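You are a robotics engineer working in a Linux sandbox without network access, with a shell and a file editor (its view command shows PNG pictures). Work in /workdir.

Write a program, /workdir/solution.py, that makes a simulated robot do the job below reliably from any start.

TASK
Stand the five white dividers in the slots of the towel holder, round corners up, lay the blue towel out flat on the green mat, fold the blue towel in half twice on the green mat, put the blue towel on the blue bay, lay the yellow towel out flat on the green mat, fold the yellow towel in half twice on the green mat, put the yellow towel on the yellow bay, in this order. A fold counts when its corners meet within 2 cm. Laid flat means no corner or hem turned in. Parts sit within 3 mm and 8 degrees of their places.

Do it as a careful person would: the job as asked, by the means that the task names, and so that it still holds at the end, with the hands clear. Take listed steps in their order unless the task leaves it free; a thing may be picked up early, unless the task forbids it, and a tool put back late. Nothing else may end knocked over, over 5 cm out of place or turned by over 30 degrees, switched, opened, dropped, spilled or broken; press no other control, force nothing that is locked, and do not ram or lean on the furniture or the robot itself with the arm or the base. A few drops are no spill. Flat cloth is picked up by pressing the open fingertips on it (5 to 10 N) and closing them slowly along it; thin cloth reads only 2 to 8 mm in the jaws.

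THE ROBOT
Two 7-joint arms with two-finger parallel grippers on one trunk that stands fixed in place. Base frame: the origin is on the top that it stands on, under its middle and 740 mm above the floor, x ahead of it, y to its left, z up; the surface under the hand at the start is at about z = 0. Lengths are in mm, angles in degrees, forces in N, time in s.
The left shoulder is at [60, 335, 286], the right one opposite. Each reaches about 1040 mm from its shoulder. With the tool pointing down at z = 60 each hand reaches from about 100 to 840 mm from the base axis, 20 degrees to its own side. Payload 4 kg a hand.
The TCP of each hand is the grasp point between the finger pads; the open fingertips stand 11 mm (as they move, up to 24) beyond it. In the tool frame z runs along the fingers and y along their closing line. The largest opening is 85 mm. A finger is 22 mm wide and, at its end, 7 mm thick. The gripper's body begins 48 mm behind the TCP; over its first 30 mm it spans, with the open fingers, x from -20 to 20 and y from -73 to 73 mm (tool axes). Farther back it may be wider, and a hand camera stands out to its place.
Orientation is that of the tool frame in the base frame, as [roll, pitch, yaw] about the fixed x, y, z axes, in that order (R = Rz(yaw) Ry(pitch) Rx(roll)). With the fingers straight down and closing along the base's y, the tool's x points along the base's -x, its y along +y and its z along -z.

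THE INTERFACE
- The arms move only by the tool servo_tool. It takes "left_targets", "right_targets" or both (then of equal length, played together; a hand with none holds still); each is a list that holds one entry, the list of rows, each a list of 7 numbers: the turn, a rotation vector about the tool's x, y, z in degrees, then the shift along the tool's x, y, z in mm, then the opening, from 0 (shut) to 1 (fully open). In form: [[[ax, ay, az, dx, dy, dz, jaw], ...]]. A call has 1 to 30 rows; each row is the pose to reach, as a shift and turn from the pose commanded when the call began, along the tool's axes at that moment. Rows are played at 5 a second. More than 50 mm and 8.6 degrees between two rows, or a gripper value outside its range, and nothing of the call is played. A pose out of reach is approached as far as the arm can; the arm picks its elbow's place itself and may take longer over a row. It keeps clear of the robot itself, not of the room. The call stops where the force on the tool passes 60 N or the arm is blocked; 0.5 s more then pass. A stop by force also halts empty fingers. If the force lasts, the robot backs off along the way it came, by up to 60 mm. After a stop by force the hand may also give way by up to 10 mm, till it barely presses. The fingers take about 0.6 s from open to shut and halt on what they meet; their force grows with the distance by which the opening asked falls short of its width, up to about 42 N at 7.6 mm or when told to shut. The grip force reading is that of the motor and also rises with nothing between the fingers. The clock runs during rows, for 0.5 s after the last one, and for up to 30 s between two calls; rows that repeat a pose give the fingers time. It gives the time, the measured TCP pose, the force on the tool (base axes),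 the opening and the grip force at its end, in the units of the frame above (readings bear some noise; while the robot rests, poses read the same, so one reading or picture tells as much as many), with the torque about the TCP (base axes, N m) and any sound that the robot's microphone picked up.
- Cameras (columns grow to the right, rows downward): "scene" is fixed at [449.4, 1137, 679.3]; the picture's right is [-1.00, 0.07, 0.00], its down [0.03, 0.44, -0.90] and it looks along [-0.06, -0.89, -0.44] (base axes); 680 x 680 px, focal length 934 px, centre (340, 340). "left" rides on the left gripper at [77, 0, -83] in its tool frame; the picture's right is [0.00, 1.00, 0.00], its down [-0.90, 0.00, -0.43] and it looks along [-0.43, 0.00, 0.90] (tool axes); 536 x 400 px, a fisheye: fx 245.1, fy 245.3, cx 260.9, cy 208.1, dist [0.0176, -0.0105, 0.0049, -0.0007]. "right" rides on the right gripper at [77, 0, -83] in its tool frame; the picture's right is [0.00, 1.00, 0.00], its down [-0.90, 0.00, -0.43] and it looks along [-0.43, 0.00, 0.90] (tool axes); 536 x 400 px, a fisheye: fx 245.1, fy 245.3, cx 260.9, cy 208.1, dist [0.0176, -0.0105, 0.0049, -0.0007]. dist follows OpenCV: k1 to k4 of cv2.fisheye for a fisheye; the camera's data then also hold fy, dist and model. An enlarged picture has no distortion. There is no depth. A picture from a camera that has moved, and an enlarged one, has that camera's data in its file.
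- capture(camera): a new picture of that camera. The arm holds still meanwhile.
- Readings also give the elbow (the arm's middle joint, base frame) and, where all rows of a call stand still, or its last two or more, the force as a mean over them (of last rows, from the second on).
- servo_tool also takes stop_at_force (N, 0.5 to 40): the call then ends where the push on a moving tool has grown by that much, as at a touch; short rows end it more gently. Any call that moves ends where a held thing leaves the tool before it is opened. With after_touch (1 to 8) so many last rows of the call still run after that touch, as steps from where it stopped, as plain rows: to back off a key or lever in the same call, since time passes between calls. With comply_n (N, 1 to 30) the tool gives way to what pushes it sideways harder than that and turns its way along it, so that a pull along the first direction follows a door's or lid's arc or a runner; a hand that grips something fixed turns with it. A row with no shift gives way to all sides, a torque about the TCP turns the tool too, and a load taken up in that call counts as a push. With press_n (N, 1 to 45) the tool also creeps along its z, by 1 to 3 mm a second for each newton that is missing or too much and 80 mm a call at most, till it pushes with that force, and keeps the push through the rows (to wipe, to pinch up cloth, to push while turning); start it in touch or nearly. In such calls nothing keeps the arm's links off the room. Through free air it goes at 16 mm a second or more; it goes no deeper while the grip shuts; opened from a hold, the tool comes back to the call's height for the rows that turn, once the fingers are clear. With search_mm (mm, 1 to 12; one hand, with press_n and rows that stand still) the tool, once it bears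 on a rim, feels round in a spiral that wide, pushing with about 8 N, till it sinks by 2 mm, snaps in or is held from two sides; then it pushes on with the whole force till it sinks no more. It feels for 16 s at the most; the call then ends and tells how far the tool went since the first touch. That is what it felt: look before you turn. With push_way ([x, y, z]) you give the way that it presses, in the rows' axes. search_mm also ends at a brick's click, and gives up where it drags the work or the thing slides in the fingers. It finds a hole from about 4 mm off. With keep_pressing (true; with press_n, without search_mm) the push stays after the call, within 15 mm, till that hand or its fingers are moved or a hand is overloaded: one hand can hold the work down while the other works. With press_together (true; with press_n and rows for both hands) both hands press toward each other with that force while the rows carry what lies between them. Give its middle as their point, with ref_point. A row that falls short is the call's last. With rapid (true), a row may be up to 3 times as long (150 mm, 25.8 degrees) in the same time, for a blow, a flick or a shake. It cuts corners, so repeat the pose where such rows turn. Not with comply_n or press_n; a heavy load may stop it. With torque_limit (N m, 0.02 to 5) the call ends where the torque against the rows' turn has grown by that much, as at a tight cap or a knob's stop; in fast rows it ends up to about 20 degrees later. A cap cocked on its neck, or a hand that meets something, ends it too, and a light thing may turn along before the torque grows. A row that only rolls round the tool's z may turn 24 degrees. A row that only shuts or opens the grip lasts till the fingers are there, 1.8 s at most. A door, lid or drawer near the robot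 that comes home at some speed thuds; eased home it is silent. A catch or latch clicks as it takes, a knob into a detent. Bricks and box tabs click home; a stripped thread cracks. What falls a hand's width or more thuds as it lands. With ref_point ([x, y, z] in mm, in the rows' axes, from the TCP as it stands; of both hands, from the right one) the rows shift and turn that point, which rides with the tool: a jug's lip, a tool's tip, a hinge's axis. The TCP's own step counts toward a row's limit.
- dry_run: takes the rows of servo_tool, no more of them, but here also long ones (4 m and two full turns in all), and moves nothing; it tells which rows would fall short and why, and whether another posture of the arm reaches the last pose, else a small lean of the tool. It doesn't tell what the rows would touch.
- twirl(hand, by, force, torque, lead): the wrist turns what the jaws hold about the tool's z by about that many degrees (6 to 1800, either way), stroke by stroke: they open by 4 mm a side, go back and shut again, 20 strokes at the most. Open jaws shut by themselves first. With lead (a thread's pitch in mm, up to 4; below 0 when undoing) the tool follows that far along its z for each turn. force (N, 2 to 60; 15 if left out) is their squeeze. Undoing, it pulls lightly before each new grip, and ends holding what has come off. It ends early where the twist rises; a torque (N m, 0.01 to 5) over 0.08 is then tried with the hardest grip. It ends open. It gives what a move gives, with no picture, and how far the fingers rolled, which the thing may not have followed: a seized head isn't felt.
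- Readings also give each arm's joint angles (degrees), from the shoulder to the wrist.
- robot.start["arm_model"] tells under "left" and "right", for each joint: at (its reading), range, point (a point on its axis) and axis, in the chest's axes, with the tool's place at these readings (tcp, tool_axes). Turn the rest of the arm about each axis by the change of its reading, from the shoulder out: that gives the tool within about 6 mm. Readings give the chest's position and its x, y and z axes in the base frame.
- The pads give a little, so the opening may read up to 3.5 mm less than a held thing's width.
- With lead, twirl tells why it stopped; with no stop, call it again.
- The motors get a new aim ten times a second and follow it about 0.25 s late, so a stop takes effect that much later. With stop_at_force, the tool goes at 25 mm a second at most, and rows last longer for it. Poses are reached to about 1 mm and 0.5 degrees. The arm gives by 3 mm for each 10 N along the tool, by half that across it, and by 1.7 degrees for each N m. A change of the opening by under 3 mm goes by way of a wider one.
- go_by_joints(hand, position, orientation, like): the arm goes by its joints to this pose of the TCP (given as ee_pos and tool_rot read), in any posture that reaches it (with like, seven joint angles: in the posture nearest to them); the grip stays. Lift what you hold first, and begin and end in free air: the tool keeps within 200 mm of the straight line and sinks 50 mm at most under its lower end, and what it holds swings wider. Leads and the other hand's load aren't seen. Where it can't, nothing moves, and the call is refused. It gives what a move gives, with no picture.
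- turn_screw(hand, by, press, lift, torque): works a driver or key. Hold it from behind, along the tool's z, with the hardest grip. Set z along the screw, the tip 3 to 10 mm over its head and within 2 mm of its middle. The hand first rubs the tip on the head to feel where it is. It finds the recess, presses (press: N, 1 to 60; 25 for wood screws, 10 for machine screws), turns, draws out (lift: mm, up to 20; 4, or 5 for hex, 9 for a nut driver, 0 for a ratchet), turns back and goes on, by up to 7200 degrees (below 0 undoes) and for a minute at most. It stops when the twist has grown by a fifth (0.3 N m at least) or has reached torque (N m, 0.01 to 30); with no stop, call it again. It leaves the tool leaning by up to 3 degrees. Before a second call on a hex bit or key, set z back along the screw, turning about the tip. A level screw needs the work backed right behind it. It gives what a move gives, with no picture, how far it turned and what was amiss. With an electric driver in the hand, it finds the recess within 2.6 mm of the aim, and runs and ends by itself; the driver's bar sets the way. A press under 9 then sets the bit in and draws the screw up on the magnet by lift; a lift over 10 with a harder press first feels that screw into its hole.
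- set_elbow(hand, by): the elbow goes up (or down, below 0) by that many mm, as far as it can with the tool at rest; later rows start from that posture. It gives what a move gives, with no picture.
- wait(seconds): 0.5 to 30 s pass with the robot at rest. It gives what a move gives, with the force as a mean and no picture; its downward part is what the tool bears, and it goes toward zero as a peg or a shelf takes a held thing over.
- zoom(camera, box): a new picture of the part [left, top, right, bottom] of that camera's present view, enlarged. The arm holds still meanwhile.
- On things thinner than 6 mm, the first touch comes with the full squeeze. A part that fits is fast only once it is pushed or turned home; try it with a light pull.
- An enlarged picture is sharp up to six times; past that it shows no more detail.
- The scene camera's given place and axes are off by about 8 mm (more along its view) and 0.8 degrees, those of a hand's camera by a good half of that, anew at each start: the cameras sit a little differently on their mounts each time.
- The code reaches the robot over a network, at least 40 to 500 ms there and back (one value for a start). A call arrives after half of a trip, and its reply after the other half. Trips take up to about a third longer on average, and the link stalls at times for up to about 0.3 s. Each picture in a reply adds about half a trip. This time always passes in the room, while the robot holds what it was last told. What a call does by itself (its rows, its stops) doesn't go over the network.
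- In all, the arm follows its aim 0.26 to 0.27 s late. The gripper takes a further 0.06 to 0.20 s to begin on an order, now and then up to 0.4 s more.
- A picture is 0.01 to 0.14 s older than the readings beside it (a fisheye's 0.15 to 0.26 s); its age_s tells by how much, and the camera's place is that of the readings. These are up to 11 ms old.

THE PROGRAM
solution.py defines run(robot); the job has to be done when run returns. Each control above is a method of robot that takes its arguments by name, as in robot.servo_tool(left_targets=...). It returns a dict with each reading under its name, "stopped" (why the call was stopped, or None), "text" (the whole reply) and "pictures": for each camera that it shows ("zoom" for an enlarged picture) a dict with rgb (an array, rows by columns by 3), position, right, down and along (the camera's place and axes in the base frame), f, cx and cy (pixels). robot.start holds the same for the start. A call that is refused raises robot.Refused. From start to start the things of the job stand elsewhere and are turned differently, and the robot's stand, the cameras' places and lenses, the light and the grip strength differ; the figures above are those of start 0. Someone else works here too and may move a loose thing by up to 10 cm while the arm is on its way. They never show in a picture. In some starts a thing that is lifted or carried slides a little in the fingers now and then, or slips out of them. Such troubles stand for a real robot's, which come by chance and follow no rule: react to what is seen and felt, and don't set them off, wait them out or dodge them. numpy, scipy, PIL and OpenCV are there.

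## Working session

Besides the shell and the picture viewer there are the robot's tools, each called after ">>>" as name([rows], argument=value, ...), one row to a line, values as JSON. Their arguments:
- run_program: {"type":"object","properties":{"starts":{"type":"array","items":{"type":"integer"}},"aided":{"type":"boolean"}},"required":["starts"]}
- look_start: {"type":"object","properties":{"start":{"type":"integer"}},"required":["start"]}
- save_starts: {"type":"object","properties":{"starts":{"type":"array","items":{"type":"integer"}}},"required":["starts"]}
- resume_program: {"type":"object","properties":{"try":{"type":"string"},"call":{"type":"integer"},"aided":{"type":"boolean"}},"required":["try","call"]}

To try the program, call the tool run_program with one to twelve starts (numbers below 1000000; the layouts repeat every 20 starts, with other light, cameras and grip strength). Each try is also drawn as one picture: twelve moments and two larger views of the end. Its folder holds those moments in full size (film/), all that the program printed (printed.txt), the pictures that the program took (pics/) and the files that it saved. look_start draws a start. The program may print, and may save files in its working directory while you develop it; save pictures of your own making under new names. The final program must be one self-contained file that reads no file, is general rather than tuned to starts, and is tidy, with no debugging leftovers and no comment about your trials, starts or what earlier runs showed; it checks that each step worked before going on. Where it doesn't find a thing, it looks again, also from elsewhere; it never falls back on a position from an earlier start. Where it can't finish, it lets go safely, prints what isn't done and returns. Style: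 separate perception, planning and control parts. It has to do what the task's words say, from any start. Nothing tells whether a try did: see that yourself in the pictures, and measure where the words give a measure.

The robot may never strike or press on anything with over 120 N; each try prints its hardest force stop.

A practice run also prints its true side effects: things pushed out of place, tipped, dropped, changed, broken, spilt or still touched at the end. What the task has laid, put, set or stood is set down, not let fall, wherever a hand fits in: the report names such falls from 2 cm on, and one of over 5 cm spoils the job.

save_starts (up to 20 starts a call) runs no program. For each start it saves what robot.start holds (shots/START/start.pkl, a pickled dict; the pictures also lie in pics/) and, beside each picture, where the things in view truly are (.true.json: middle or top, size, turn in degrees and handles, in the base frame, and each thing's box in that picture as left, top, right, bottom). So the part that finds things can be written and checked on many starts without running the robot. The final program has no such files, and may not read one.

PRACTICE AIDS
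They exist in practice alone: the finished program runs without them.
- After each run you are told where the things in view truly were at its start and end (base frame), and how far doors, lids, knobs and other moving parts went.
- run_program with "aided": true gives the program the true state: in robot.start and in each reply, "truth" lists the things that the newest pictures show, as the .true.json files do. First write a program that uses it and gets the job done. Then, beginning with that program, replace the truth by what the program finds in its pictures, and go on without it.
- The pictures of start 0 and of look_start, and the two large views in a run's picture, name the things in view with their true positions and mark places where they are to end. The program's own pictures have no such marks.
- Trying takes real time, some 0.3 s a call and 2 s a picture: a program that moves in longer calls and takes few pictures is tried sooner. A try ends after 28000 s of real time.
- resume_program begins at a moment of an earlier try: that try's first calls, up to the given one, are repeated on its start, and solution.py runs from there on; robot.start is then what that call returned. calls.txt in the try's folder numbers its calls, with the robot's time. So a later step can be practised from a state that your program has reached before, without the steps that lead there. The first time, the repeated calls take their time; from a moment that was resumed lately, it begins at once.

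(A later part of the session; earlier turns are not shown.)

```bash
cd /workdir; cat src/a_head.py src/b_perception.py
```

```text
"""Stand five dividers in the towel holder, then spread, fold and put away two towels.

Parts: geometry, perception (pictures to places), planning (places to hand paths), control (paths
to the robot) and the job that ties them together. Lengths are in mm, angles in degrees, forces in N.
"""
from contextlib import suppress
from dataclasses import dataclass
from itertools import permutations

import cv2
import numpy as np
from scipy import ndimage
from scipy.optimize import least_squares
from scipy.signal import find_peaks
from scipy.spatial.transform import Rotation
from scipy.stats import siegelslopes

# The robot.
HANDS = ("left", "right")
SIDE = {"left": 1, "right": -1}
SHOULDER = {hand: np.array([60.0, 335.0 * side, 286.0]) for hand, side in SIDE.items()}
TOOL_DOWN = np.diag([-1.0, 1.0, -1.0])
WRIST_TO_TCP = 310.0
WRIST_NEAREST = 250.0
WRIST_RANGE = 166.0
OPEN = 85.0
FINGER_THICKNESS = 7.0
TRAVEL_Z = 190.0

# The sizes of the things.
DIVIDER_LENGTH, DIVIDER_HEIGHT, DIVIDER_THICKNESS, DIVIDER_RADIUS = 160.0, 75.0, 6.0, 16.0
STAND_FLOOR, STAND_PITCH = 6.0, 42.0
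HOLDER_FLOOR, HOLDER_RAIL = 12.0, 26.0
TOWEL_SIDE, LAYER = 278.0, 6.0

# The holder in its own frame: x runs from its open front to its back, y from yellow to blue.
BAYS = {"blue": (0.0, 98.0), "yellow": (0.0, -98.0)}
BAY_PAINT = np.array([164.0, 150.0])
BOARD_MIDDLE, BOARD_SIZE = np.array([10.0, 0.0]), np.array([208.0, 412.0])
SLOTS = ((7.0, -196.0, 0.0), (103.0, -98.0, 90.0), (7.0, 0.0, 0.0),
         (103.0, 98.0, 90.0), (7.0, 196.0, 0.0))


class Setback(Exception):
    """A step did not work out; the caller may try again."""


# ---------------------------------------------------------------------------------------------
# Geometry
# ---------------------------------------------------------------------------------------------

def length(vector):
    return np.linalg.norm(vector, axis=-1)


def unit(vector):
    return vector / (length(vector)[..., None] + 1e-9)


def way(angle):
    return np.array([np.cos(np.radians(angle)), np.sin(np.radians(angle))])


def heading(vector):
    return np.degrees(np.arctan2(vector[1], vector[0]))


def nearest_angle(angle, to, period=360.0):
    return to + (angle - to + period / 2) % period - period / 2


def box_distance(points, size):
    """Signed distance of points from the rim of a box about the origin, negative inside."""
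    return (np.abs(points) - np.asarray(size) / 2).max(axis=-1)


@dataclass
class Frame:
    """A place on the table and the heading of its x axis."""
    origin: np.ndarray
    angle: float = 0.0

    @property
    def axes(self):
        return np.array([way(self.angle), way(self.angle + 90)])

    def world(self, points):
        return self.origin + np.asarray(points, float) @ self.axes

    def local(self, points):
        return (np.asarray(points, float) - self.origin) @ self.axes.T

    def child(self, x, y, angle=0.0):
        return Frame(self.world([x, y]), self.angle + angle)


def off_board(places, holder):
    """How far places lie outside the holder's board."""
    return box_distance(holder.local(places) - BOARD_MIDDLE, BOARD_SIZE)


# A hand's pose is an array that can be interpolated: the TCP, the yaw about the vertical (not
# wrapped, as the wrist has end stops), the lean of the fingers as a level vector, the opening.
XY, XYZ, Z, YAW, LEAN, JAW = slice(0, 2), slice(0, 3), 2, 3, slice(4, 6), 6


def pose(xy, z, yaw, jaw, lean=(0.0, 0.0)):
    return np.array([*xy, z, yaw, *lean, jaw], float)


def altered(q, shift=(0.0, 0.0), rise=0.0, jaw=None):
    return pose(q[XY] + shift, q[Z] + rise, q[YAW], q[JAW] if jaw is None else jaw, q[LEAN])


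def swing(lean):
    return Rotation.from_rotvec([lean[1], -lean[0], 0.0], degrees=True).as_matrix()


def tool_axes(q):
    return swing(q[LEAN]) @ Rotation.from_euler("z", q[YAW], degrees=True).as_matrix() @ TOOL_DOWN


def pose_from_axes(tcp, axes, yaw_near, jaw):
    fingers = axes[:, 2]
    lean = np.degrees(np.arctan2(length(fingers[:2]), -fingers[2])) * way(heading(fingers))
    yaw = heading((swing(lean).T @ axes @ TOOL_DOWN)[:, 0])
    return pose(tcp[:2], tcp[2], nearest_angle(yaw, yaw_near), jaw, lean)


def pose_with(tool_point, xy, z, yaw, jaw, lean=(0.0, 0.0)):
    """The pose that brings a point given in the tool's frame to a place."""
    q = pose(xy, z, yaw, jaw, lean)
    q[XYZ] -= tool_axes(q) @ tool_point
    return q


def tip_reach(jaw):
    """How far the fingertips stand beyond the TCP; they swing on links of 57 mm."""
    return np.sqrt(57.0 ** 2 - (jaw / 2 - 6.0) ** 2) - 32.8


# ---------------------------------------------------------------------------------------------
# Perception
# ---------------------------------------------------------------------------------------------

@dataclass
class Mount:
    """A hand camera's place and axes (right, down, along as columns) in its tool's frame."""
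    place: np.ndarray
    axes: np.ndarray

    def corrected(self, error):
        turn = Rotation.from_rotvec(error[3:6], degrees=True).as_matrix()
        return Mount(self.place + error[:3], self.axes @ turn)


@dataclass
class Plan:
    """A picture redrawn to scale on a level plane; rows run along the frame's y."""
    rgb: np.ndarray
    seen: np.ndarray
    frame: Frame
    xs: np.ndarray
    ys: np.ndarray

    def world(self, pixels):
        step = self.xs[1] - self.xs[0]
        return self.frame.world(np.asarray(pixels) * step + [self.xs[0], self.ys[0]])

    def places(self):
        return self.frame.world(np.dstack(np.meshgrid(self.xs, self.ys)))


class View:
    """An undistorted picture of a hand camera, placed by the pose of its tool."""

    def __init__(self, picture, hand_pose, mount):
        self.rgb = without_cast(picture["rgb"].astype(np.float32))
        self.focal = picture["f"]
        self.centre = np.array([picture["cx"], picture["cy"]])
        self.pose = hand_pose
        self.eye, self.axes = self.camera(mount)
        self.seen = self._beside_gripper()

    def camera(self, mount):
        tool = tool_axes(self.pose)
        return self.pose[XYZ] + tool @ mount.place, tool @ mount.axes

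    def pixels(self, points):
        local = (points - self.eye) @ self.axes
        return self.centre + self.focal * local[..., :2] / np.maximum(local[..., 2:], 1.0)

    def on_level(self, pixels, z, mount=None):
        eye, axes = self.camera(mount) if mount else (self.eye, self.axes)
        rays = np.c_[(pixels - self.centre) / self.focal, np.ones(len(pixels))] @ axes.T
        return eye[:2] + rays[:, :2] * ((z - eye[2]) / rays[:, 2:])

    def plan(self, frame, half, z, step=1.0):
        xs, ys = (np.arange(-reach, reach + step / 2, step) for reach in half)
        places = frame.world(np.dstack(np.meshgrid(xs, ys)))
        where = self.pixels(np.dstack([places, np.full(places.shape[:2], z)])).astype(np.float32)
        seen = cv2.remap(self.seen, where, None, cv2.INTER_NEAREST) > 0
        return Plan(cv2.remap(self.rgb, where, None, cv2.INTER_LINEAR), seen, frame, xs, ys)

    def _beside_gripper(self):
        pad, tip = self.pose[JAW] / 2, tip_reach(self.pose[JAW])
        finger = [(14, pad - 3, tip + 4), (14, pad + 12, tip + 4),
                  (16, pad - 3, tip - 42), (16, pad + 20, tip - 42)]
        links = [(21, pad - 2, tip - 40), (21, pad + 24, tip - 40), (23, 74, -90), (23, 0, -90)]
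        palm = [(22, 0, -58), (22, 40, -58), (42, 0, -110), (42, 42, -110)]
        seen = np.zeros(self.rgb.shape[:2], np.uint8)
        seen[2:-2, 2:-2] = 1
        for part in (finger, links, palm):
            for side in (1, -1):
                points = np.array([(x * s, y * side, z) for x, y, z in part for s in (1, -1)])
                pixels = self.pixels(self.pose[XYZ] + points @ tool_axes(self.pose).T)
                cv2.fillConvexPoly(seen, cv2.convexHull(np.round(pixels).astype(np.int32)), 0)
        return seen


def chroma(rgb):
    """Red and blue against green, as logarithms, which shade leaves as they are."""
    logs = np.log(rgb + 2.0)
    return logs[..., 0] - logs[..., 1], logs[..., 2] - logs[..., 1]


def without_cast(rgb):
    """The picture with its colours scaled so that the table is grey."""
    small = cv2.resize(rgb, (96, 96), interpolation=cv2.INTER_AREA)
    red, blue = chroma(small)
    grey = (np.hypot(red - 0.06, blue + 0.06) < 0.17) & (small[..., 1] > 70)
    if grey.mean() < 0.03:
        return rgb
    return rgb * np.exp([-np.median(red[grey]), 0, -np.median(blue[grey])]).astype(np.float32)


def has_colour(rgb, colour):
    red, blue = chroma(rgb)
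    tests = {"green": (red < -0.2) & (blue < 0.0),
             "blue": (blue > 0.13) & (red < -0.12),
             "yellow": (blue < -0.55) & (red > -0.2) & (red < 0.02 - 0.35 * blue),
             "wood": (red > 0.07) & (blue < -0.12) & (blue > -0.5),
             "white": np.hypot(red, blue) < 0.22,
             "grey": np.hypot(red, blue) < 0.13}
    return tests[colour] & (rgb.max(axis=-1) > 20)


def colour_mask(picture, colour):
    return has_colour(cv2.GaussianBlur(picture.rgb, (0, 0), 1.0), colour) & (picture.seen > 0)


def outlines(mask, least_area):
    """The outer contours of a mask's patches in pixels, the largest first."""
    found = cv2.findContours(mask.astype(np.uint8), cv2.RETR_EXTERNAL, cv2.CHAIN_APPROX_NONE)[0]
    found = sorted(found, key=cv2.contourArea, reverse=True)
    return [c[:, 0].astype(np.float32) for c in found if cv2.contourArea(c) >= least_area]


def morphed(mask, operation, size):
    disc = cv2.getStructuringElement(cv2.MORPH_ELLIPSE, (size, size))
    return cv2.morphologyEx(mask.astype(np.uint8), operation, disc) > 0


def bounding_box(points, angle_near=0.0):
    """The frame and the size of the smallest rectangle round the points."""
    middle, _, angle = cv2.minAreaRect(points.astype(np.float32))
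    frame = Frame(np.array(middle), nearest_angle(angle, angle_near, 90.0))
    return frame, np.ptp(frame.local(points), axis=0)


def colour_border(view, inside, outside):
    """Where one colour meets another in a view, to a fraction of a pixel."""
    found = [np.zeros((0, 2))]
    steps = np.linspace(-4.0, 4.0, 17)
    for contour in outlines(colour_mask(view, inside), 500):
        along = unit(np.roll(contour, -4, axis=0) - np.roll(contour, 4, axis=0))
        outward = np.c_[-along[:, 1], along[:, 0]]
        where = (contour[:, None] + outward[:, None] * steps[:, None]).astype(np.float32)
        profile = cv2.remap(view.rgb, where, None, cv2.INTER_LINEAR)
        first, last = profile[:, :2].mean(axis=1), profile[:, -2:].mean(axis=1)
        change = first - last
        share = np.einsum("nkc,nc->nk", profile - last[:, None], change)
        share /= length(change)[:, None] ** 2 + 1e-6
        offset = (share[:, 1:] + share[:, :-1]).mean(axis=1) * 4.0 - 4.0
        clean = has_colour(first, inside) & has_colour(last, outside)
        clean &= cv2.remap(view.seen, where, None, cv2.INTER_NEAREST).all(axis=1)
        found.append((contour + outward * offset[:, None])[clean][::3])
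    return np.vstack(found)


def overview(view, z):
    return view.plan(Frame(view.eye[:2]), (460, 460), z, step=2.0)


def find_mat(views):
    """The mat's rough frame and size from the green in these views."""
    points = []
    for view in views:
        plan = overview(view, 0.0)
        points += [plan.world(c) for c in outlines(colour_mask(plan, "green"), 2500)[:1]]
    return bounding_box(np.vstack(points)) if points else None


def calibrate(views, mount, mat, size):
    """Fit a camera's mount together with the mat's frame and size to the mat's edges."""
    borders = [colour_border(view, "green", "grey") for view in views]
    if sum(len(border) > 60 for border in borders) < 3:
        raise Setback("too little of the mat's edge is in view")

    def misfit(x):
        frame, trial = Frame(x[6:8], x[8]), mount.corrected(x)
        edge = [box_distance(frame.local(view.on_level(border, 0.0, trial)), x[9:])
                for view, border in zip(views, borders)]
        return np.concatenate(edge + [x[:3] / 20, x[3:6] / 3])

    x = np.r_[np.zeros(6), mat.origin, mat.angle, size]
    for scale in (8.0, 2.0, 0.5):
        fit = least_squares(misfit, x, loss="cauchy", f_scale=scale)
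        x = fit.x
    if np.median(np.abs(fit.fun)) > 0.8:
        raise Setback("the views of the mat do not agree")
    return mount.corrected(x), Frame(x[6:8], x[8]), x[9:]


def find_holder(view):
    """The holder's frame, from a blue and a yellow patch that lie side by side in wood."""
    plan = overview(view, HOLDER_FLOOR)
    middles = {colour: [bounding_box(plan.world(c))[0].origin
                        for c in outlines(colour_mask(plan, colour), 2000)] for colour in BAYS}
    for blue in middles["blue"]:
        for yellow in middles["yellow"]:
            if abs(length(blue - yellow) - 2 * BAYS["blue"][1]) < 40:
                holder = fit_holder(view, Frame((blue + yellow) / 2, heading(blue - yellow) - 90))
                if holder:
                    return holder
    return None


def fit_holder(view, guess):
    """The holder's frame fitted to the edges of its painted bays, or None if they do not fit."""
    edges = {colour: view.on_level(colour_border(view, colour, "wood"), HOLDER_FLOOR)
             for colour in BAYS}
    if sum(map(len, edges.values())) < 80:
        return None

    def in_bays(x):
        return np.vstack([Frame(x[:2], x[2]).local(edges[c]) - BAYS[c] for c in BAYS])

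    x = np.r_[guess.origin, guess.angle]
    for scale in (10.0, 2.0, 0.5):
        fit = least_squares(lambda x: box_distance(in_bays(x), BAY_PAINT), x,
                            loss="cauchy", f_scale=scale)
        x = fit.x
    fitting = np.abs(fit.fun) < 1.5
    on_sides = (np.abs(in_bays(x)) - BAY_PAINT / 2).argmax(axis=1)[fitting]
    if fitting.mean() < 0.6 or np.bincount(on_sides, minlength=2).min() < 20:
        return None
    return Frame(x[:2], x[2])


def find_stand(view):
    """The frame of the black divider stand, with x along its slots and away from the robot."""
    plan = overview(view, 2 * STAND_FLOOR)
    smooth = cv2.GaussianBlur(plan.rgb, (0, 0), 1.0)
    bright = smooth.max(axis=2)
    table = np.percentile(bright[colour_mask(plan, "grey")], 70)
    dark = (bright < 0.55 * table) & (np.hypot(*chroma(smooth)) < 0.25) & plan.seen
    dark = morphed(morphed(dark, cv2.MORPH_OPEN, 3), cv2.MORPH_CLOSE, 21)
    for contour in outlines(dark, 4000):
        frame, size = bounding_box(plan.world(contour))
        if size.min() > 120 and size.max() < 235:
            within = box_distance(frame.local(plan.places()), size) < -15
            slope_y, slope_x = np.gradient(bright)
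            across = np.degrees(np.angle(((slope_x + 1j * slope_y)[within] ** 2).sum())) / 2
            return Frame(frame.origin, nearest_angle(across + 90, 0.0, 180.0))
    return None


def white_band(profile, ys, table):
    """The two sides of the white band nearest the middle of a colour profile, or None."""
    white = ndimage.gaussian_filter1d(profile[:, 2], 1.0)
    slope = np.gradient(white)
    bands = []
    for rise in find_peaks(slope, 0.02 * table)[0]:
        for fall in find_peaks(-slope, 0.02 * table)[0]:
            if not 4.0 < ys[fall] - ys[rise] < 20.0 or rise < 8 or fall > len(ys) - 9:
                continue
            inside = white[rise + 4:fall - 3].min()
            contrast = inside - max(white[rise - 8:rise - 3].mean(), white[fall + 4:fall + 9].mean())
            tint = np.hypot(*chroma(profile[rise + 4:fall - 3].mean(axis=0)))
            if inside > 0.62 * table and contrast > 0.1 * table and tint < 0.2:
                bands.append((ys[rise], ys[fall]))
    return min(bands, key=lambda band: abs(sum(band)), default=None)


def find_top_edge(view, guess, z):
    """The frame of an upright divider near a guess, seen edge-on from above its +x end."""
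    step = 0.25
    plan = view.plan(guess, (115, 27), z, step)
    white, table = plan.rgb[..., 2], np.median(view.rgb[..., 1])
    bands = {x: white_band(plan.rgb[:, np.abs(plan.xs - x) < 5].mean(axis=1), plan.ys, table)
             for x in range(-15, 60, 10)}
    stations = [x for x, band in bands.items() if band]
    if len(stations) < 6:
        return None
    middles = [np.mean(bands[x]) for x in stations]
    line = tuple(siegelslopes(middles, stations))
    if np.median(np.abs(np.polyval(line, stations) - middles)) > 0.6:
        return None
    rows = (np.polyval(line, plan.xs) - plan.ys[0]) / step
    along = ndimage.map_coordinates(ndimage.uniform_filter(white, (11, 1)),
                                    [rows, np.arange(len(rows))], order=1, mode="nearest")
    fall = -ndimage.gaussian_filter1d(along, 2.0, order=1)
    beyond = (plan.xs > 55) & plan.seen[len(plan.ys) // 2]
    darker = plan.xs[beyond & (along < 0.66 * np.median(along[np.abs(plan.xs - 35) < 20]))]
    if len(darker):
        beyond &= np.abs(plan.xs - darker[0]) < 5
    edge = guess.child(0.0, line[1], np.degrees(np.arctan(line[0])))
    end = edge.world([plan.xs[(fall * beyond).argmax()], 0.0])
    end = view.on_level(view.pixels(np.array([[*end, z]])), z - DIVIDER_RADIUS)[0]
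    return edge.child(edge.local(end)[0] - DIVIDER_LENGTH / 2, 0.0)


def leans_on_neighbour(view, place):
    """Whether a white face covers the black gap between a place in the stand and the next one."""
    plan = view.plan(place.child(30.0, STAND_PITCH / 2), (35, 8), DIVIDER_HEIGHT / 2)
    return np.mean(plan.rgb.min(axis=2) > 0.62 * np.median(view.rgb[..., 1])) > 0.7


@dataclass
class Plate(Frame):
    """The upper face of a lying divider, with y toward its round corners and the lean of its normal."""
    z: float = 0.0
    lean: tuple = (0.0, 0.0)


def fit_plate(view, pixels, guess):
    """A lying divider fitted to an outline in a view, or None if that has not its shape."""
    rays = np.c_[(pixels - view.centre) / view.focal, np.ones(len(pixels))] @ view.axes.T

    def misfit(x):
        axes = tool_axes(np.r_[x, 0.0])
        eye, along = (view.eye - x[XYZ]) @ axes, rays @ axes
        points = eye[:2] - along[:, :2] * eye[2] / along[:, 2:]
        radius = DIVIDER_RADIUS * (points[:, 1] > 0)
        beyond = np.abs(points) - (DIVIDER_LENGTH / 2, DIVIDER_HEIGHT / 2) + radius[:, None]
        return np.r_[length(beyond.clip(0)) + beyond.max(axis=1).clip(None, 0) - radius, x[LEAN] / 30]

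    fits = [least_squares(misfit, [*guess.origin, HOLDER_FLOOR, guess.angle + turn, *lean], loss="soft_l1")
            for turn in (0.0, 180.0) for lean in (10 * guess.axes[1], -10 * guess.axes[1])]
    fit = min(fits, key=lambda fit: fit.cost)
    if np.percentile(np.abs(fit.fun), 90) > 1.5 or not -15 < fit.x[Z] < 65 or length(fit.x[LEAN]) > 45:
        return None
    return Plate(fit.x[XY], fit.x[YAW], fit.x[Z], fit.x[LEAN])


def sharpest_edge(picture, contour, reach=7):
    """A contour's points moved sideways to where the picture darkens most on the way out."""
    along = unit(np.roll(contour, -4, axis=0) - np.roll(contour, 4, axis=0))
    outward, steps = np.c_[-along[:, 1], along[:, 0]], np.arange(-1.0, reach, 0.25)
    where = (contour[:, None] + outward[:, None] * steps[:, None]).astype(np.float32)
    fall = -ndimage.gaussian_filter1d(cv2.remap(picture, where, None, cv2.INTER_LINEAR), 2.0, order=1)
    return contour + outward * steps[fall.argmax(axis=1), None]


def find_lying(view):
    """A divider that lies on its face, from the even white patches that sharp edges enclose."""
    plan = view.plan(Frame(view.eye[:2]), (0.7 * view.eye[2],) * 2, HOLDER_FLOOR)
    white = plan.rgb[..., 2]
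    slope = ndimage.gaussian_gradient_magnitude(np.log(white + 2.0), 1.2)
    bright = colour_mask(plan, "white") & (white > 0.7 * np.median(white[colour_mask(plan, "grey")]))
    for sharpness in (0.008, 0.012, 0.018, 0.027):
        patches, _ = ndimage.label(morphed(bright & (slope < sharpness), cv2.MORPH_OPEN, 5))
        areas = np.bincount(patches.ravel()) / (DIVIDER_LENGTH * DIVIDER_HEIGHT)
        for label in np.flatnonzero((areas > 0.55) & (areas < 1.3)):
            points = plan.world(sharpest_edge(white, outlines(patches == label, 0)[0])[::3])
            guess = Frame(points.mean(axis=0), heading(np.linalg.eigh(np.cov(points.T))[1][:, 1]))
            plate = fit_plate(view, view.pixels(np.c_[points, np.full(len(points), HOLDER_FLOOR)]), guess)
            if plate:
                return plate
    return None


@dataclass
class Corner(Frame):
    """A tip of a towel's outline, facing inward; the less its doubt, the more like a true corner."""
    doubt: float = 0.0


class Cloth:
    """A towel's outline on the table: points 1 mm apart, counter-clockwise."""

    def __init__(self, plan, contour):
        points = plan.world(contour)
        hidden = morphed(~plan.seen, cv2.MORPH_DILATE, 9)
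        hidden[[0, -1]] = hidden[:, [0, -1]] = True
        hidden = hidden[contour[:, 1].astype(int), contour[:, 0].astype(int)]
        self.area = cv2.contourArea(points.astype(np.float32), oriented=True)
        if self.area < 0:
            points, hidden, self.area = points[::-1], hidden[::-1], -self.area
        points = ndimage.gaussian_filter1d(points, 1.2, axis=0, mode="wrap")
        run = np.r_[0.0, np.cumsum(length(np.diff(points, axis=0)))]
        even = np.arange(0.0, run[-1])
        self.points = np.c_[np.interp(even, run, points[:, 0]), np.interp(even, run, points[:, 1])]
        self.hidden = np.interp(even, run, hidden) > 0
        moments = cv2.moments(self.points.astype(np.float32))
        self.middle = np.array([moments["m10"], moments["m01"]]) / moments["m00"]

    def corners(self):
        """The outline's sharp outward points, the most corner-like first."""
        ahead = unit(np.roll(self.points, -12, axis=0) - self.points)
        behind = unit(self.points - np.roll(self.points, 12, axis=0))
        turn = np.degrees(np.angle((ahead @ [1, 1j]) / (behind @ [1, 1j] + 1e-9)))
        peaks = (turn == ndimage.maximum_filter1d(turn, 31, mode="wrap")) & (turn > 35)
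        peaks &= ~ndimage.maximum_filter1d(self.hidden, 61, mode="wrap")
        return sorted(map(self._corner, np.flatnonzero(peaks)), key=lambda c: c.doubt)

    def _corner(self, index):
        tip = self.points[index]
        sides, bends, gaps = [], [], []
        for sense in (1, -1):
            side = self.points.take(index + sense * np.arange(4, 42), axis=0, mode="wrap")
            direction = np.linalg.svd(side - side.mean(axis=0))[2][0]
            direction *= np.sign(direction @ (side[-1] - side[0]))
            normal = np.array([-direction[1], direction[0]])
            sides.append(heading(direction))
            bends.append(np.std(side @ normal))
            gaps.append(abs((tip - side.mean(axis=0)) @ normal))
        angle = (sides[1] - sides[0]) % 360
        doubt = abs(angle - 85) / 15 + max(bends) + max(gaps) / 3
        return Corner(tip, sides[0] + angle / 2, doubt)

    def rim(self, near, onward=0):
        """The outline's point so many mm on from a place, and the way into the cloth there."""
        index = length(self.points - near).argmin() + int(onward)
        before, here, after = self.points.take(index + np.array([-16, 0, 16]), axis=0, mode="wrap")
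        return Frame(here, heading(after - before) + 90)

    def quad(self, angle):
        """The outline's four outermost points: near right, far right, far left, near left."""
        frame, _ = bounding_box(self.points, angle)
        local = frame.local(self.points)
        return self.points[[(local @ d).argmax() for d in ((-1, -1), (1, -1), (1, 1), (-1, 1))]]

    def skew(self, angle):
        """By how much the diagonal to the far right is longer than the one to the far left."""
        quad = self.quad(angle)
        return length(quad[1] - quad[3]) - length(quad[2] - quad[0])

    def is_neat(self, folds, angle):
        """Whether this is the outline of the towel lying flat, or evenly folded so many times."""
        _, size = bounding_box(self.points, angle)
        quad = self.quad(angle)
        wanted = TOWEL_SIDE / np.array([(1, 1), (2, 1), (2, 2)][folds])
        diagonals = length(quad[:2] - quad[2:]) - length(wanted)
        excess, share = size - wanted, self.area / wanted.prod()
        print("neat", folds, excess, diagonals, share * 100, self.skew(angle))
        if folds:
            return excess.min() > -10 and excess.max() < 15 and diagonals.min() > -25 and share > 0.88
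        return np.abs(excess).max() < 14 and diagonals.min() > -19 and share > 0.955


def find_cloth(view, colour, z, holder=None):
    """The largest patch of a towel's colour in a view, leaving out the holder if one is given."""
    reach = min(400.0, view.eye[2])
    plan = view.plan(Frame(view.eye[:2]), (reach, reach), z)
    mask = colour_mask(plan, colour)
    if holder:
        mask &= off_board(plan.places(), holder) > 0
    found = outlines(morphed(mask, cv2.MORPH_OPEN, 3), 2500)
    return Cloth(plan, found[0]) if found else None


def find_overhang(view, colour, holder):
    """Where to take hold of a towel that shows outside its bay, clear of the dividers; or None."""
    plan = overview(view, HOLDER_FLOOR + 2 * LAYER)
    places = holder.local(plan.places())
    cloth = morphed(colour_mask(plan, colour), cv2.MORPH_OPEN, 5)
    outside = cloth & (box_distance(places - BAYS[colour], BAY_PAINT) > 18)
    if not outlines(outside, 60):
        return None
    for x, y, angle in SLOTS:
        cloth &= box_distance(Frame(np.array([x, y]), angle).local(places), (DIVIDER_LENGTH, 0)) > 20
    room = np.minimum(ndimage.distance_transform_edt(cloth), 20) - ndimage.distance_transform_edt(~outside) / 10
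    return plan.world(np.unravel_index(room.argmax(), room.shape)[::-1])
```

```bash
cd /workdir; cat src/c_planning.py src/d_control.py
```

```text
# ---------------------------------------------------------------------------------------------
# Planning
# ---------------------------------------------------------------------------------------------

DIVIDER_HELD = 72.0      # from the TCP down to the lower edge of a freshly gripped divider
DIVIDER_JAW = 26.0       # fits between the dividers in their stand
SHALLOW = 21.0           # how much higher the hand is when it holds a divider by its very edge
OFF_MIDDLE = 52.0        # where the left hand holds a divider, to leave room for the right one


@dataclass
class Pinch:
    """How to take up an edge: how deep, how hard to press and how far the fingers lean at most."""
    layers: int
    depth: float
    press: float
    lean: float
    least_opening: float


CORNER_PINCH = Pinch(1, 42.0, 8.0, 5.0, 1.0)
END_PINCH = Pinch(2, 38.0, 8.0, 10.0, 4.5)
STACK_PINCH = Pinch(4, 70.0, 7.0, 20.0, 12.0)
CORNER_LAID = 42.0
BEYOND = {'left': 3.0, 'right': 11.0}
LAY_LEAN, LAY_RISE = 25.0, 12.0
FOLD_SHIFT = 10.0
FOLD_WIDTH = 278.0
END_LAID = 30.0
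END_BIAS = 58.0
END_AHEAD = 4.0
STACK_BIAS = -18.0
ARC = 0.38
SKIM, SKIM_FOLD = 1.5, 1
TRAIL = (*[(-180, 310)] * 5, (-120, 245), (78, 72))


def yaw_for(hand, xy, yaw, wanted, period=180.0):
    """Among the yaws that repeat with this period, the nearest to `wanted` that the wrist allows."""
    middle = heading(xy - SHOULDER[hand][:2]) + 180.0 * SIDE[hand]
    options = nearest_angle(yaw, middle, period) + period * np.array([-1, 0, 1])
    best = min(options, key=lambda y: (max(abs(y - middle), WRIST_RANGE), abs(y - wanted)))
    return np.clip(best, middle - WRIST_RANGE, middle + WRIST_RANGE)


def within_reach(hand, q):
    """Lean the hand about its fingertips where the wrist would come too near its shoulder."""
    tip = np.array([0.0, 0.0, tip_reach(q[JAW])])
    place = q[XYZ] + tool_axes(q) @ tip
    toward = unit(SHOULDER[hand][:2] - q[XY])
    for _ in range(6):
        wrist = q[XYZ] - WRIST_TO_TCP * tool_axes(q)[:, 2]
        lack = WRIST_NEAREST - length(wrist - SHOULDER[hand])
        if lack < 0.5:
            break
        lean = q[LEAN] + toward * np.degrees(lack / WRIST_TO_TCP)
        q = pose_with(tip, place[:2], place[2], q[YAW], q[JAW], lean)
    return q


def rows_through(start, waypoints, step):
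    """Rows that lead the hands together through waypoints, each a dict of hand to pose."""
    rows, here = [], dict(start)
    for waypoint in waypoints:
        there = {**here, **waypoint}
        count = 1
        for hand in there:
            change = there[hand] - here[hand]
            turn = np.hypot(change[YAW], length(change[LEAN]))
            turn += 0.4 * min(abs(change[YAW]), length(change[LEAN]))
            count = max(count, length(change[XYZ]) / step, turn / 7.6, abs(change[JAW]) / 12.0)
        for share in np.linspace(0.0, 1.0, int(np.ceil(count)) + 1)[1:]:
            rows.append({h: here[h] + (there[h] - here[h]) * share for h in there})
        here = there
    return rows


def together(paths):
    """Waypoints from equally long lists of poses, one list for each hand."""
    return [dict(zip(paths, poses)) for poses in zip(*paths.values())]


def rest_pose(hand):
    return pose(SHOULDER[hand][:2] + [400.0, 50.0 * SIDE[hand]], 270.0, 135.0 * SIDE[hand], OPEN)


def overhead_pose(mount, xy, height, yaw, pitch=13.0, jaw=OPEN):
    """The camera straight above a place, pitched so that the open fingers stay out of the way."""
    return pose_with(mount.place, xy, height, yaw, jaw, pitch * way(yaw + 180))


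def calibration_poses(hand, mount, mat):
    """Views of the mat that differ in place, height and yaw."""
    side = SIDE[hand]
    views = ((0, 190, 430, 90, 4), (60, -60, 290, 120, 25), (-40, 20, 440, 180, 10),
             (130, 30, 330, 200, 30), (0, 120, 400, 270, 25), (10, -90, 380, 250, 20))
    return [overhead_pose(mount, mat.origin + [x, y * side], z, yaw * side, pitch)
            for x, y, z, yaw, pitch in views]


def divider_pose(frame, bottom, jaw, tilt=0.0, shift=0.0):
    """The hand on a divider whose +x bottom corner is at this height, that end tilted down."""
    corner = np.array([DIVIDER_LENGTH / 2, 0.0, DIVIDER_HELD])
    return pose_with(corner, frame.world([DIVIDER_LENGTH / 2 + shift, 0.0]), bottom,
                     frame.angle - 180.0, jaw, -tilt * way(frame.angle))


def righting_path(top, slot):
    """Take a divider by its very edge and use it to push upright the one that leans on it from a slot."""
    edge = np.array([0.0, 0.0, DIVIDER_HELD + SHALLOW - DIVIDER_HEIGHT])
    along, across = slot.local(top.origin)
    tilt = np.arcsin(np.clip((across - STAND_PITCH) / DIVIDER_HEIGHT, 0.0, 0.2))
    steps = ((across, 25, tilt, DIVIDER_JAW), (across, 0, tilt, DIVIDER_JAW), (across + 30 * tilt, 30, tilt, 0),
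             (STAND_PITCH, 30, 0, 0), (DIVIDER_THICKNESS + 1, 30, 0, 0), (20, 30, 0, 0), (20, 95, 0, 0))
    return [pose_with(edge, slot.world([along, y]), STAND_FLOOR + DIVIDER_HEIGHT + rise, top.angle - 180.0,
                      jaw, np.degrees(lean) * way(top.angle - 90.0)) for y, rise, lean, jaw in steps]


def plate_pose(plate, yaw, along, gap, jaw):
    """The hand square over a lying divider, its fingertips short of it by a gap."""
    middle = (along * np.cos(np.radians(yaw - plate.angle)), 0.0, tip_reach(max(jaw, DIVIDER_HEIGHT)) + gap)
    return pose_with(middle, plate.origin, plate.z, yaw, jaw, plate.lean)


def handover_pose(hand, place, jaw, back=0.0):
    """The left hand holds a divider across its width, slanted; the right one is at its top edge."""
    middle = {"left": (-OFF_MIDDLE, 0.0, tip_reach(DIVIDER_HEIGHT) - DIVIDER_THICKNESS / 2 + 1),
              "right": (0.0, 0.0, DIVIDER_HELD - DIVIDER_HEIGHT / 2)}[hand]
    return pose_with(np.add(middle, (0.0, 0.0, back)), place.origin, 170.0, place.angle + 180.0 * SIDE[hand],
                     jaw, 45.0 * way(place.angle - 90.0 * SIDE[hand]))


@dataclass
class Hold:
    """A hand at a point of a towel's edge, its jaws closing along the way into the cloth."""
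    edge: np.ndarray
    inward: float
    yaw: float

    def finger_at(self, finger, depth, z, jaw, lean=0.0):
        """The inner (+1) or outer (-1) fingertip this far inside the edge, leaning inward."""
        side = finger * np.sign(way(self.yaw + 90) @ way(self.inward))
        tip = np.array([0.0, side * jaw / 2, tip_reach(jaw)])
        return pose_with(tip, self.edge + depth * way(self.inward), z, self.yaw, jaw,
                         lean * way(self.inward))


def pinch_path(hold, pinch):
    """The inner fingertip rests on the cloth while the outer one slides in under the edge."""
    top, path = pinch.layers * LAYER, []
    for jaw in np.r_[np.ones(3), np.linspace(1.0, 0.0, 15), np.zeros(2)] * min(pinch.depth + 10.0, OPEN):
        gap = max(jaw, top - LAYER)
        lean = min(pinch.lean, np.degrees(np.arcsin(0.8 * top / (gap + FINGER_THICKNESS))))
        path.append(altered(hold.finger_at(1, pinch.depth, top + 1, gap, lean), jaw=jaw))
    return path


def laying_path(hold, depth, layers_below):
    """Lay a held edge down leaning, open, and draw the lower finger out from under it."""
    z = layers_below * LAYER + FINGER_THICKNESS * np.sin(np.radians(LAY_LEAN)) + LAY_RISE
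    return [hold.finger_at(-1, inside, z + rise, jaw, LAY_LEAN) for inside, rise, jaw in
            ((depth, 3, 0.0), (depth - 3, 0, 30.0), (depth - 6, 0, 30.0), (-10, 3, 30.0))]


def smoothing_path(hold, layers):
    """Stroke outward just over a laid edge, which takes out the curl that the jaws have left."""
    z = layers * LAYER + SKIM
    return [hold.finger_at(1, inside, z + rise, jaw) for inside, rise, jaw in
            ((15, 30, 30.0), (55, 30, 0.0), (55, 0, 0.0), (50, 0, 0.0), (-12, 0, 0.0), (-12, 25, 0.0))]


def release_path(hold, depth, floor):
    """Open over a folded towel's upright edge and let it sink after the outer finger."""
    return [hold.finger_at(1, depth + inward, floor + z, 50.0)
            for inward, z in ((4, 32), (4, 32), (-30, 38), (-30, 70))]


def abreast(track, x, z, width, yaws):
    """Both hands, shut, side by side across a track."""
    return {hand: pose(track.world([x, SIDE[hand] * width / 2]), z, yaws[hand], 0.0) for hand in HANDS}


def arc(start, end):
    """The way of an edge that is folded over: low enough not to drag the half that stays."""
    span = length(end[XY] - start[XY])
    shares = (1 - np.cos(np.linspace(0.0, np.pi, 25)[1:])) / 2
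    heights = np.abs(np.sin(np.pi * shares)) ** 0.8
    return [altered(start + (end - start) * share, rise=ARC * span * height)
            for share, height in zip(shares, heights)]


def has_room(rim, holder):
    """Whether a hand can pinch at a place of a towel's rim without touching the holder."""
    hand = [(x, y) for x in (-55.0, 10.0, 80.0) for y in (-28.0, 28.0)]
    return off_board(rim.world(hand), holder).min() > 0


def cloth_side(corner, other_end):
    """+1 or -1 by the side the cloth lies on if an edge can run from a corner to a place, else 0."""
    spread = nearest_angle(corner.angle - heading(other_end - corner.origin), 0.0)
    return int(np.sign(spread)) if 10 < abs(spread) < 72 else 0


def free_edge(cloth, ahead, holder):
    """The corners of an edge that lies free from end to end, one for each hand; or None."""
    edges = []
    for left, right in permutations([c for c in cloth.corners() if has_room(c, holder)], 2):
        edge = Frame(left.origin, heading(right.origin - left.origin))
        span, side = length(right.origin - left.origin), cloth_side(left, right.origin)
        askew = abs(nearest_angle(edge.angle + 90 - ahead, 0.0))
        if askew < 75 and -42 < span - TOWEL_SIDE < 15 and side * cloth_side(right, left.origin) < 0:
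            bow = max(abs(edge.local(cloth.rim(left.origin, side * run).origin)[1])
                      for run in range(20, int(span), 20))
            doubt = left.doubt + right.doubt + abs(span - TOWEL_SIDE) / 10 + bow / 4
            if doubt < 11:
                edges.append((doubt + askew / 30 - 1.5 * side, {"left": left, "right": right}))
    return min(edges, key=lambda edge: edge[0])[1] if edges else None


def trailing_corners(cloth, held, holder):
    """The tips of a trailed towel; true corners are those that hung lowest, so they come first."""
    corners = [c for c in cloth.corners() if has_room(c, holder)]
    return sorted(corners, key=lambda c: c.doubt - length(c.origin - held) / 25)


def quad_corner(quad, index):
    """The frame of a quadrangle's corner, facing inward."""
    sides = unit(quad[[index - 1, (index + 1) % 4]] - quad[index])
    return Frame(quad[index], heading(sides.sum(axis=0)))


def rim_beside_tail(kite, held):
    """A place on the rim well off the diagonal that runs from the held corner to the far one."""
    tail = length(kite.points - held).argmax()
    rim = kite.points.take(tail + np.arange(220), axis=0, mode="wrap")
    aside = -Frame(rim[0], heading(held - rim[0])).local(rim)[:, 1]
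    return kite.rim(rim[np.argmax(aside >= min(72.0, aside.max() - 22))])


def hold_on(hand, rim, wanted_yaw, period=180.0):
    return Hold(rim.origin, rim.angle, yaw_for(hand, rim.origin, rim.angle - 90, wanted_yaw, period))


# ---------------------------------------------------------------------------------------------
# Control
# ---------------------------------------------------------------------------------------------

class Arms:
    """The two arms with their grippers and cameras."""

    def __init__(self, robot):
        self.robot = robot
        self.reading = robot.start
        self.jaw = {hand: min(OPEN, self.opening(hand)) for hand in HANDS}
        self.lens = {hand: robot.start["pictures"][hand] for hand in HANDS}
        self.mount = {}
        for hand, lens in self.lens.items():
            q = self.pose(hand)
            camera = np.column_stack([lens["right"], lens["down"], lens["along"]])
            self.mount[hand] = Mount(tool_axes(q).T @ (lens["position"] - q[XYZ]),
                                     tool_axes(q).T @ camera)

    def pose(self, hand):
        tcp = np.array(self.reading[f"{hand}_ee_pos"], float)
        axes = Rotation.from_euler("xyz", self.reading[f"{hand}_tool_rot"], degrees=True)
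        wrist = self.reading[f"{hand}_joint angles"][6]
        yaw_near = heading(tcp - SHOULDER[hand]) + SIDE[hand] * (180.0 - wrist)
        return pose_from_axes(tcp, axes.as_matrix(), yaw_near, self.jaw[hand])

    def opening(self, hand):
        return self.reading[f"{hand}_opening"]

    def holds(self, hand):
        return self.jaw[hand] == 0 and self.opening(hand) > 0.9

    def move(self, waypoints, step=45.0, insist=True, **options):
        """Go through the waypoints; True if a stop asked for with stop_at_force ended the move."""
        origin = {hand: self.pose(hand) for hand in HANDS if any(hand in w for w in waypoints)}
        rows = rows_through(origin, waypoints, step) if origin else []
        rows = rows_through(origin, [{h: within_reach(h, q) for h, q in row.items()}
                                     for row in rows], 49.0)
        for first in range(0, len(rows), 30):
            batch = rows[first:first + 30]
            targets = {f"{hand}_targets": [[self._row(origin[hand], row[hand]) for row in batch]]
                       for hand in origin}
            try:
                self.reading = self.robot.servo_tool(**targets, **options)
            except self.robot.Refused as refusal:
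                raise Setback(str(refusal)) from refusal
            origin = batch[-1]
            self.jaw.update({hand: q[JAW] for hand, q in origin.items()})
            stopped = self.reading["stopped"]
            if stopped and "stop_at_force" in options and "force" in stopped:
                return True
            if stopped:
                raise Setback(stopped)
        slack = 30.0 if "press_n" in options else 15.0
        for hand, goal in origin.items():
            if length(self.pose(hand)[XYZ] - goal[XYZ]) > slack:
                if not insist:
                    raise Setback(f"the {hand} hand fell short of its goal")
                self.go(hand, goal, step=8.0, insist=False, stop_at_force=10.0)
        return False

    def go(self, hand, *poses, **options):
        return self.move([{hand: q} for q in poses], **options)

    def travel(self, goals, height=TRAVEL_Z, **options):
        """Go to the goals, over whatever stands on the table."""
        paths = {}
        for hand, goal in goals.items():
            here = self.pose(hand)
            twisted = abs(self.reading[f"{hand}_joint angles"][2]) > 30
            if twisted and here[Z] > TRAVEL_Z and not self.holds(hand):
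                self._untwist(hand, here)
            paths[hand] = [altered(here, rise=max(0.0, height - here[Z])),
                           altered(goal, rise=max(0.0, height - goal[Z])), goal]
        self.move(together(paths), **options)

    def squeeze(self, hand, jaw=0.0):
        """Order an opening at once, without easing toward it."""
        self.jaw[hand] = jaw
        self.go(hand, *[self.pose(hand)] * 2)

    def settle(self, hand, goal):
        """Take out what a long move has left of its error."""
        for _ in range(2):
            if np.abs(self.pose(hand)[XYZ] - goal[XYZ]).max() > 0.7:
                self.go(hand, goal, goal)

    def rest(self, *hands):
        away = [h for h in hands if length(self.pose(h)[XYZ] - rest_pose(h)[XYZ]) > 20]
        try:
            self.travel({hand: rest_pose(hand) for hand in away})
        except Setback:
            for hand in away:
                self._untwist(hand, rest_pose(hand))

    def look(self, hand, spread=35.0):
        """A view of what lies straight below the hand's camera, about `spread` degrees each way."""
        self.reading = self.robot.wait(seconds=0.5)
        q, lens, mount = self.pose(hand), self.lens[hand], self.mount[hand]
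        below = -(tool_axes(q) @ mount.axes)[2]
        off_axis = np.arctan2(length(below[:2]), below[2])
        middle = [lens["cx"], lens["cy"]] + lens["f"] * off_axis * unit(below[:2])
        size = np.array(lens["rgb"].shape[1::-1])
        half = min(lens["f"] * np.radians(spread), size.min() / 2)
        middle = np.clip(middle, half, size - half)
        box = [int(round(edge)) for edge in (*(middle - half), *(middle + half))]
        return View(self.robot.zoom(camera=hand, box=box)["pictures"]["zoom"], q, mount)

    def look_from(self, hand, xy, height, yaw=None, spread=35.0):
        yaw = 135.0 * SIDE[hand] if yaw is None else yaw
        jaw, clear = (0.0, TRAVEL_Z) if self.holds(hand) else (OPEN, 130.0)
        self.travel({hand: overhead_pose(self.mount[hand], xy, height, yaw, jaw=jaw)}, height=clear)
        return self.look(hand, spread)

    def _untwist(self, hand, goal):
        """Go to a pose by the joints, ending with the elbow straight over the arm."""
        joints = self.reading[f"{hand}_joint angles"]
        azimuth = heading(goal[XYZ] - SHOULDER[hand])
        wrist = 180.0 - SIDE[hand] * (goal[YAW] - azimuth)
        like = [-SIDE[hand] * azimuth, 20.0, 0.0, np.clip(joints[3], 60.0, 120.0), 0.0, 70.0, wrist]
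        orientation = Rotation.from_matrix(tool_axes(goal)).as_euler("xyz", degrees=True)
        with suppress(self.robot.Refused):
            self.reading = self.robot.go_by_joints(
                hand=hand, position=goal[XYZ].tolist(), orientation=orientation.tolist(),
                like=[float(angle) for angle in like])

    @staticmethod
    def _row(origin, q):
        back = tool_axes(origin).T
        turn = Rotation.from_matrix(back @ tool_axes(q)).as_rotvec(degrees=True)
        shift = back @ (q[XYZ] - origin[XYZ])
        return [float(v) for v in (*turn, *shift, np.clip(q[JAW] / OPEN, 0.0, 1.0))]
```

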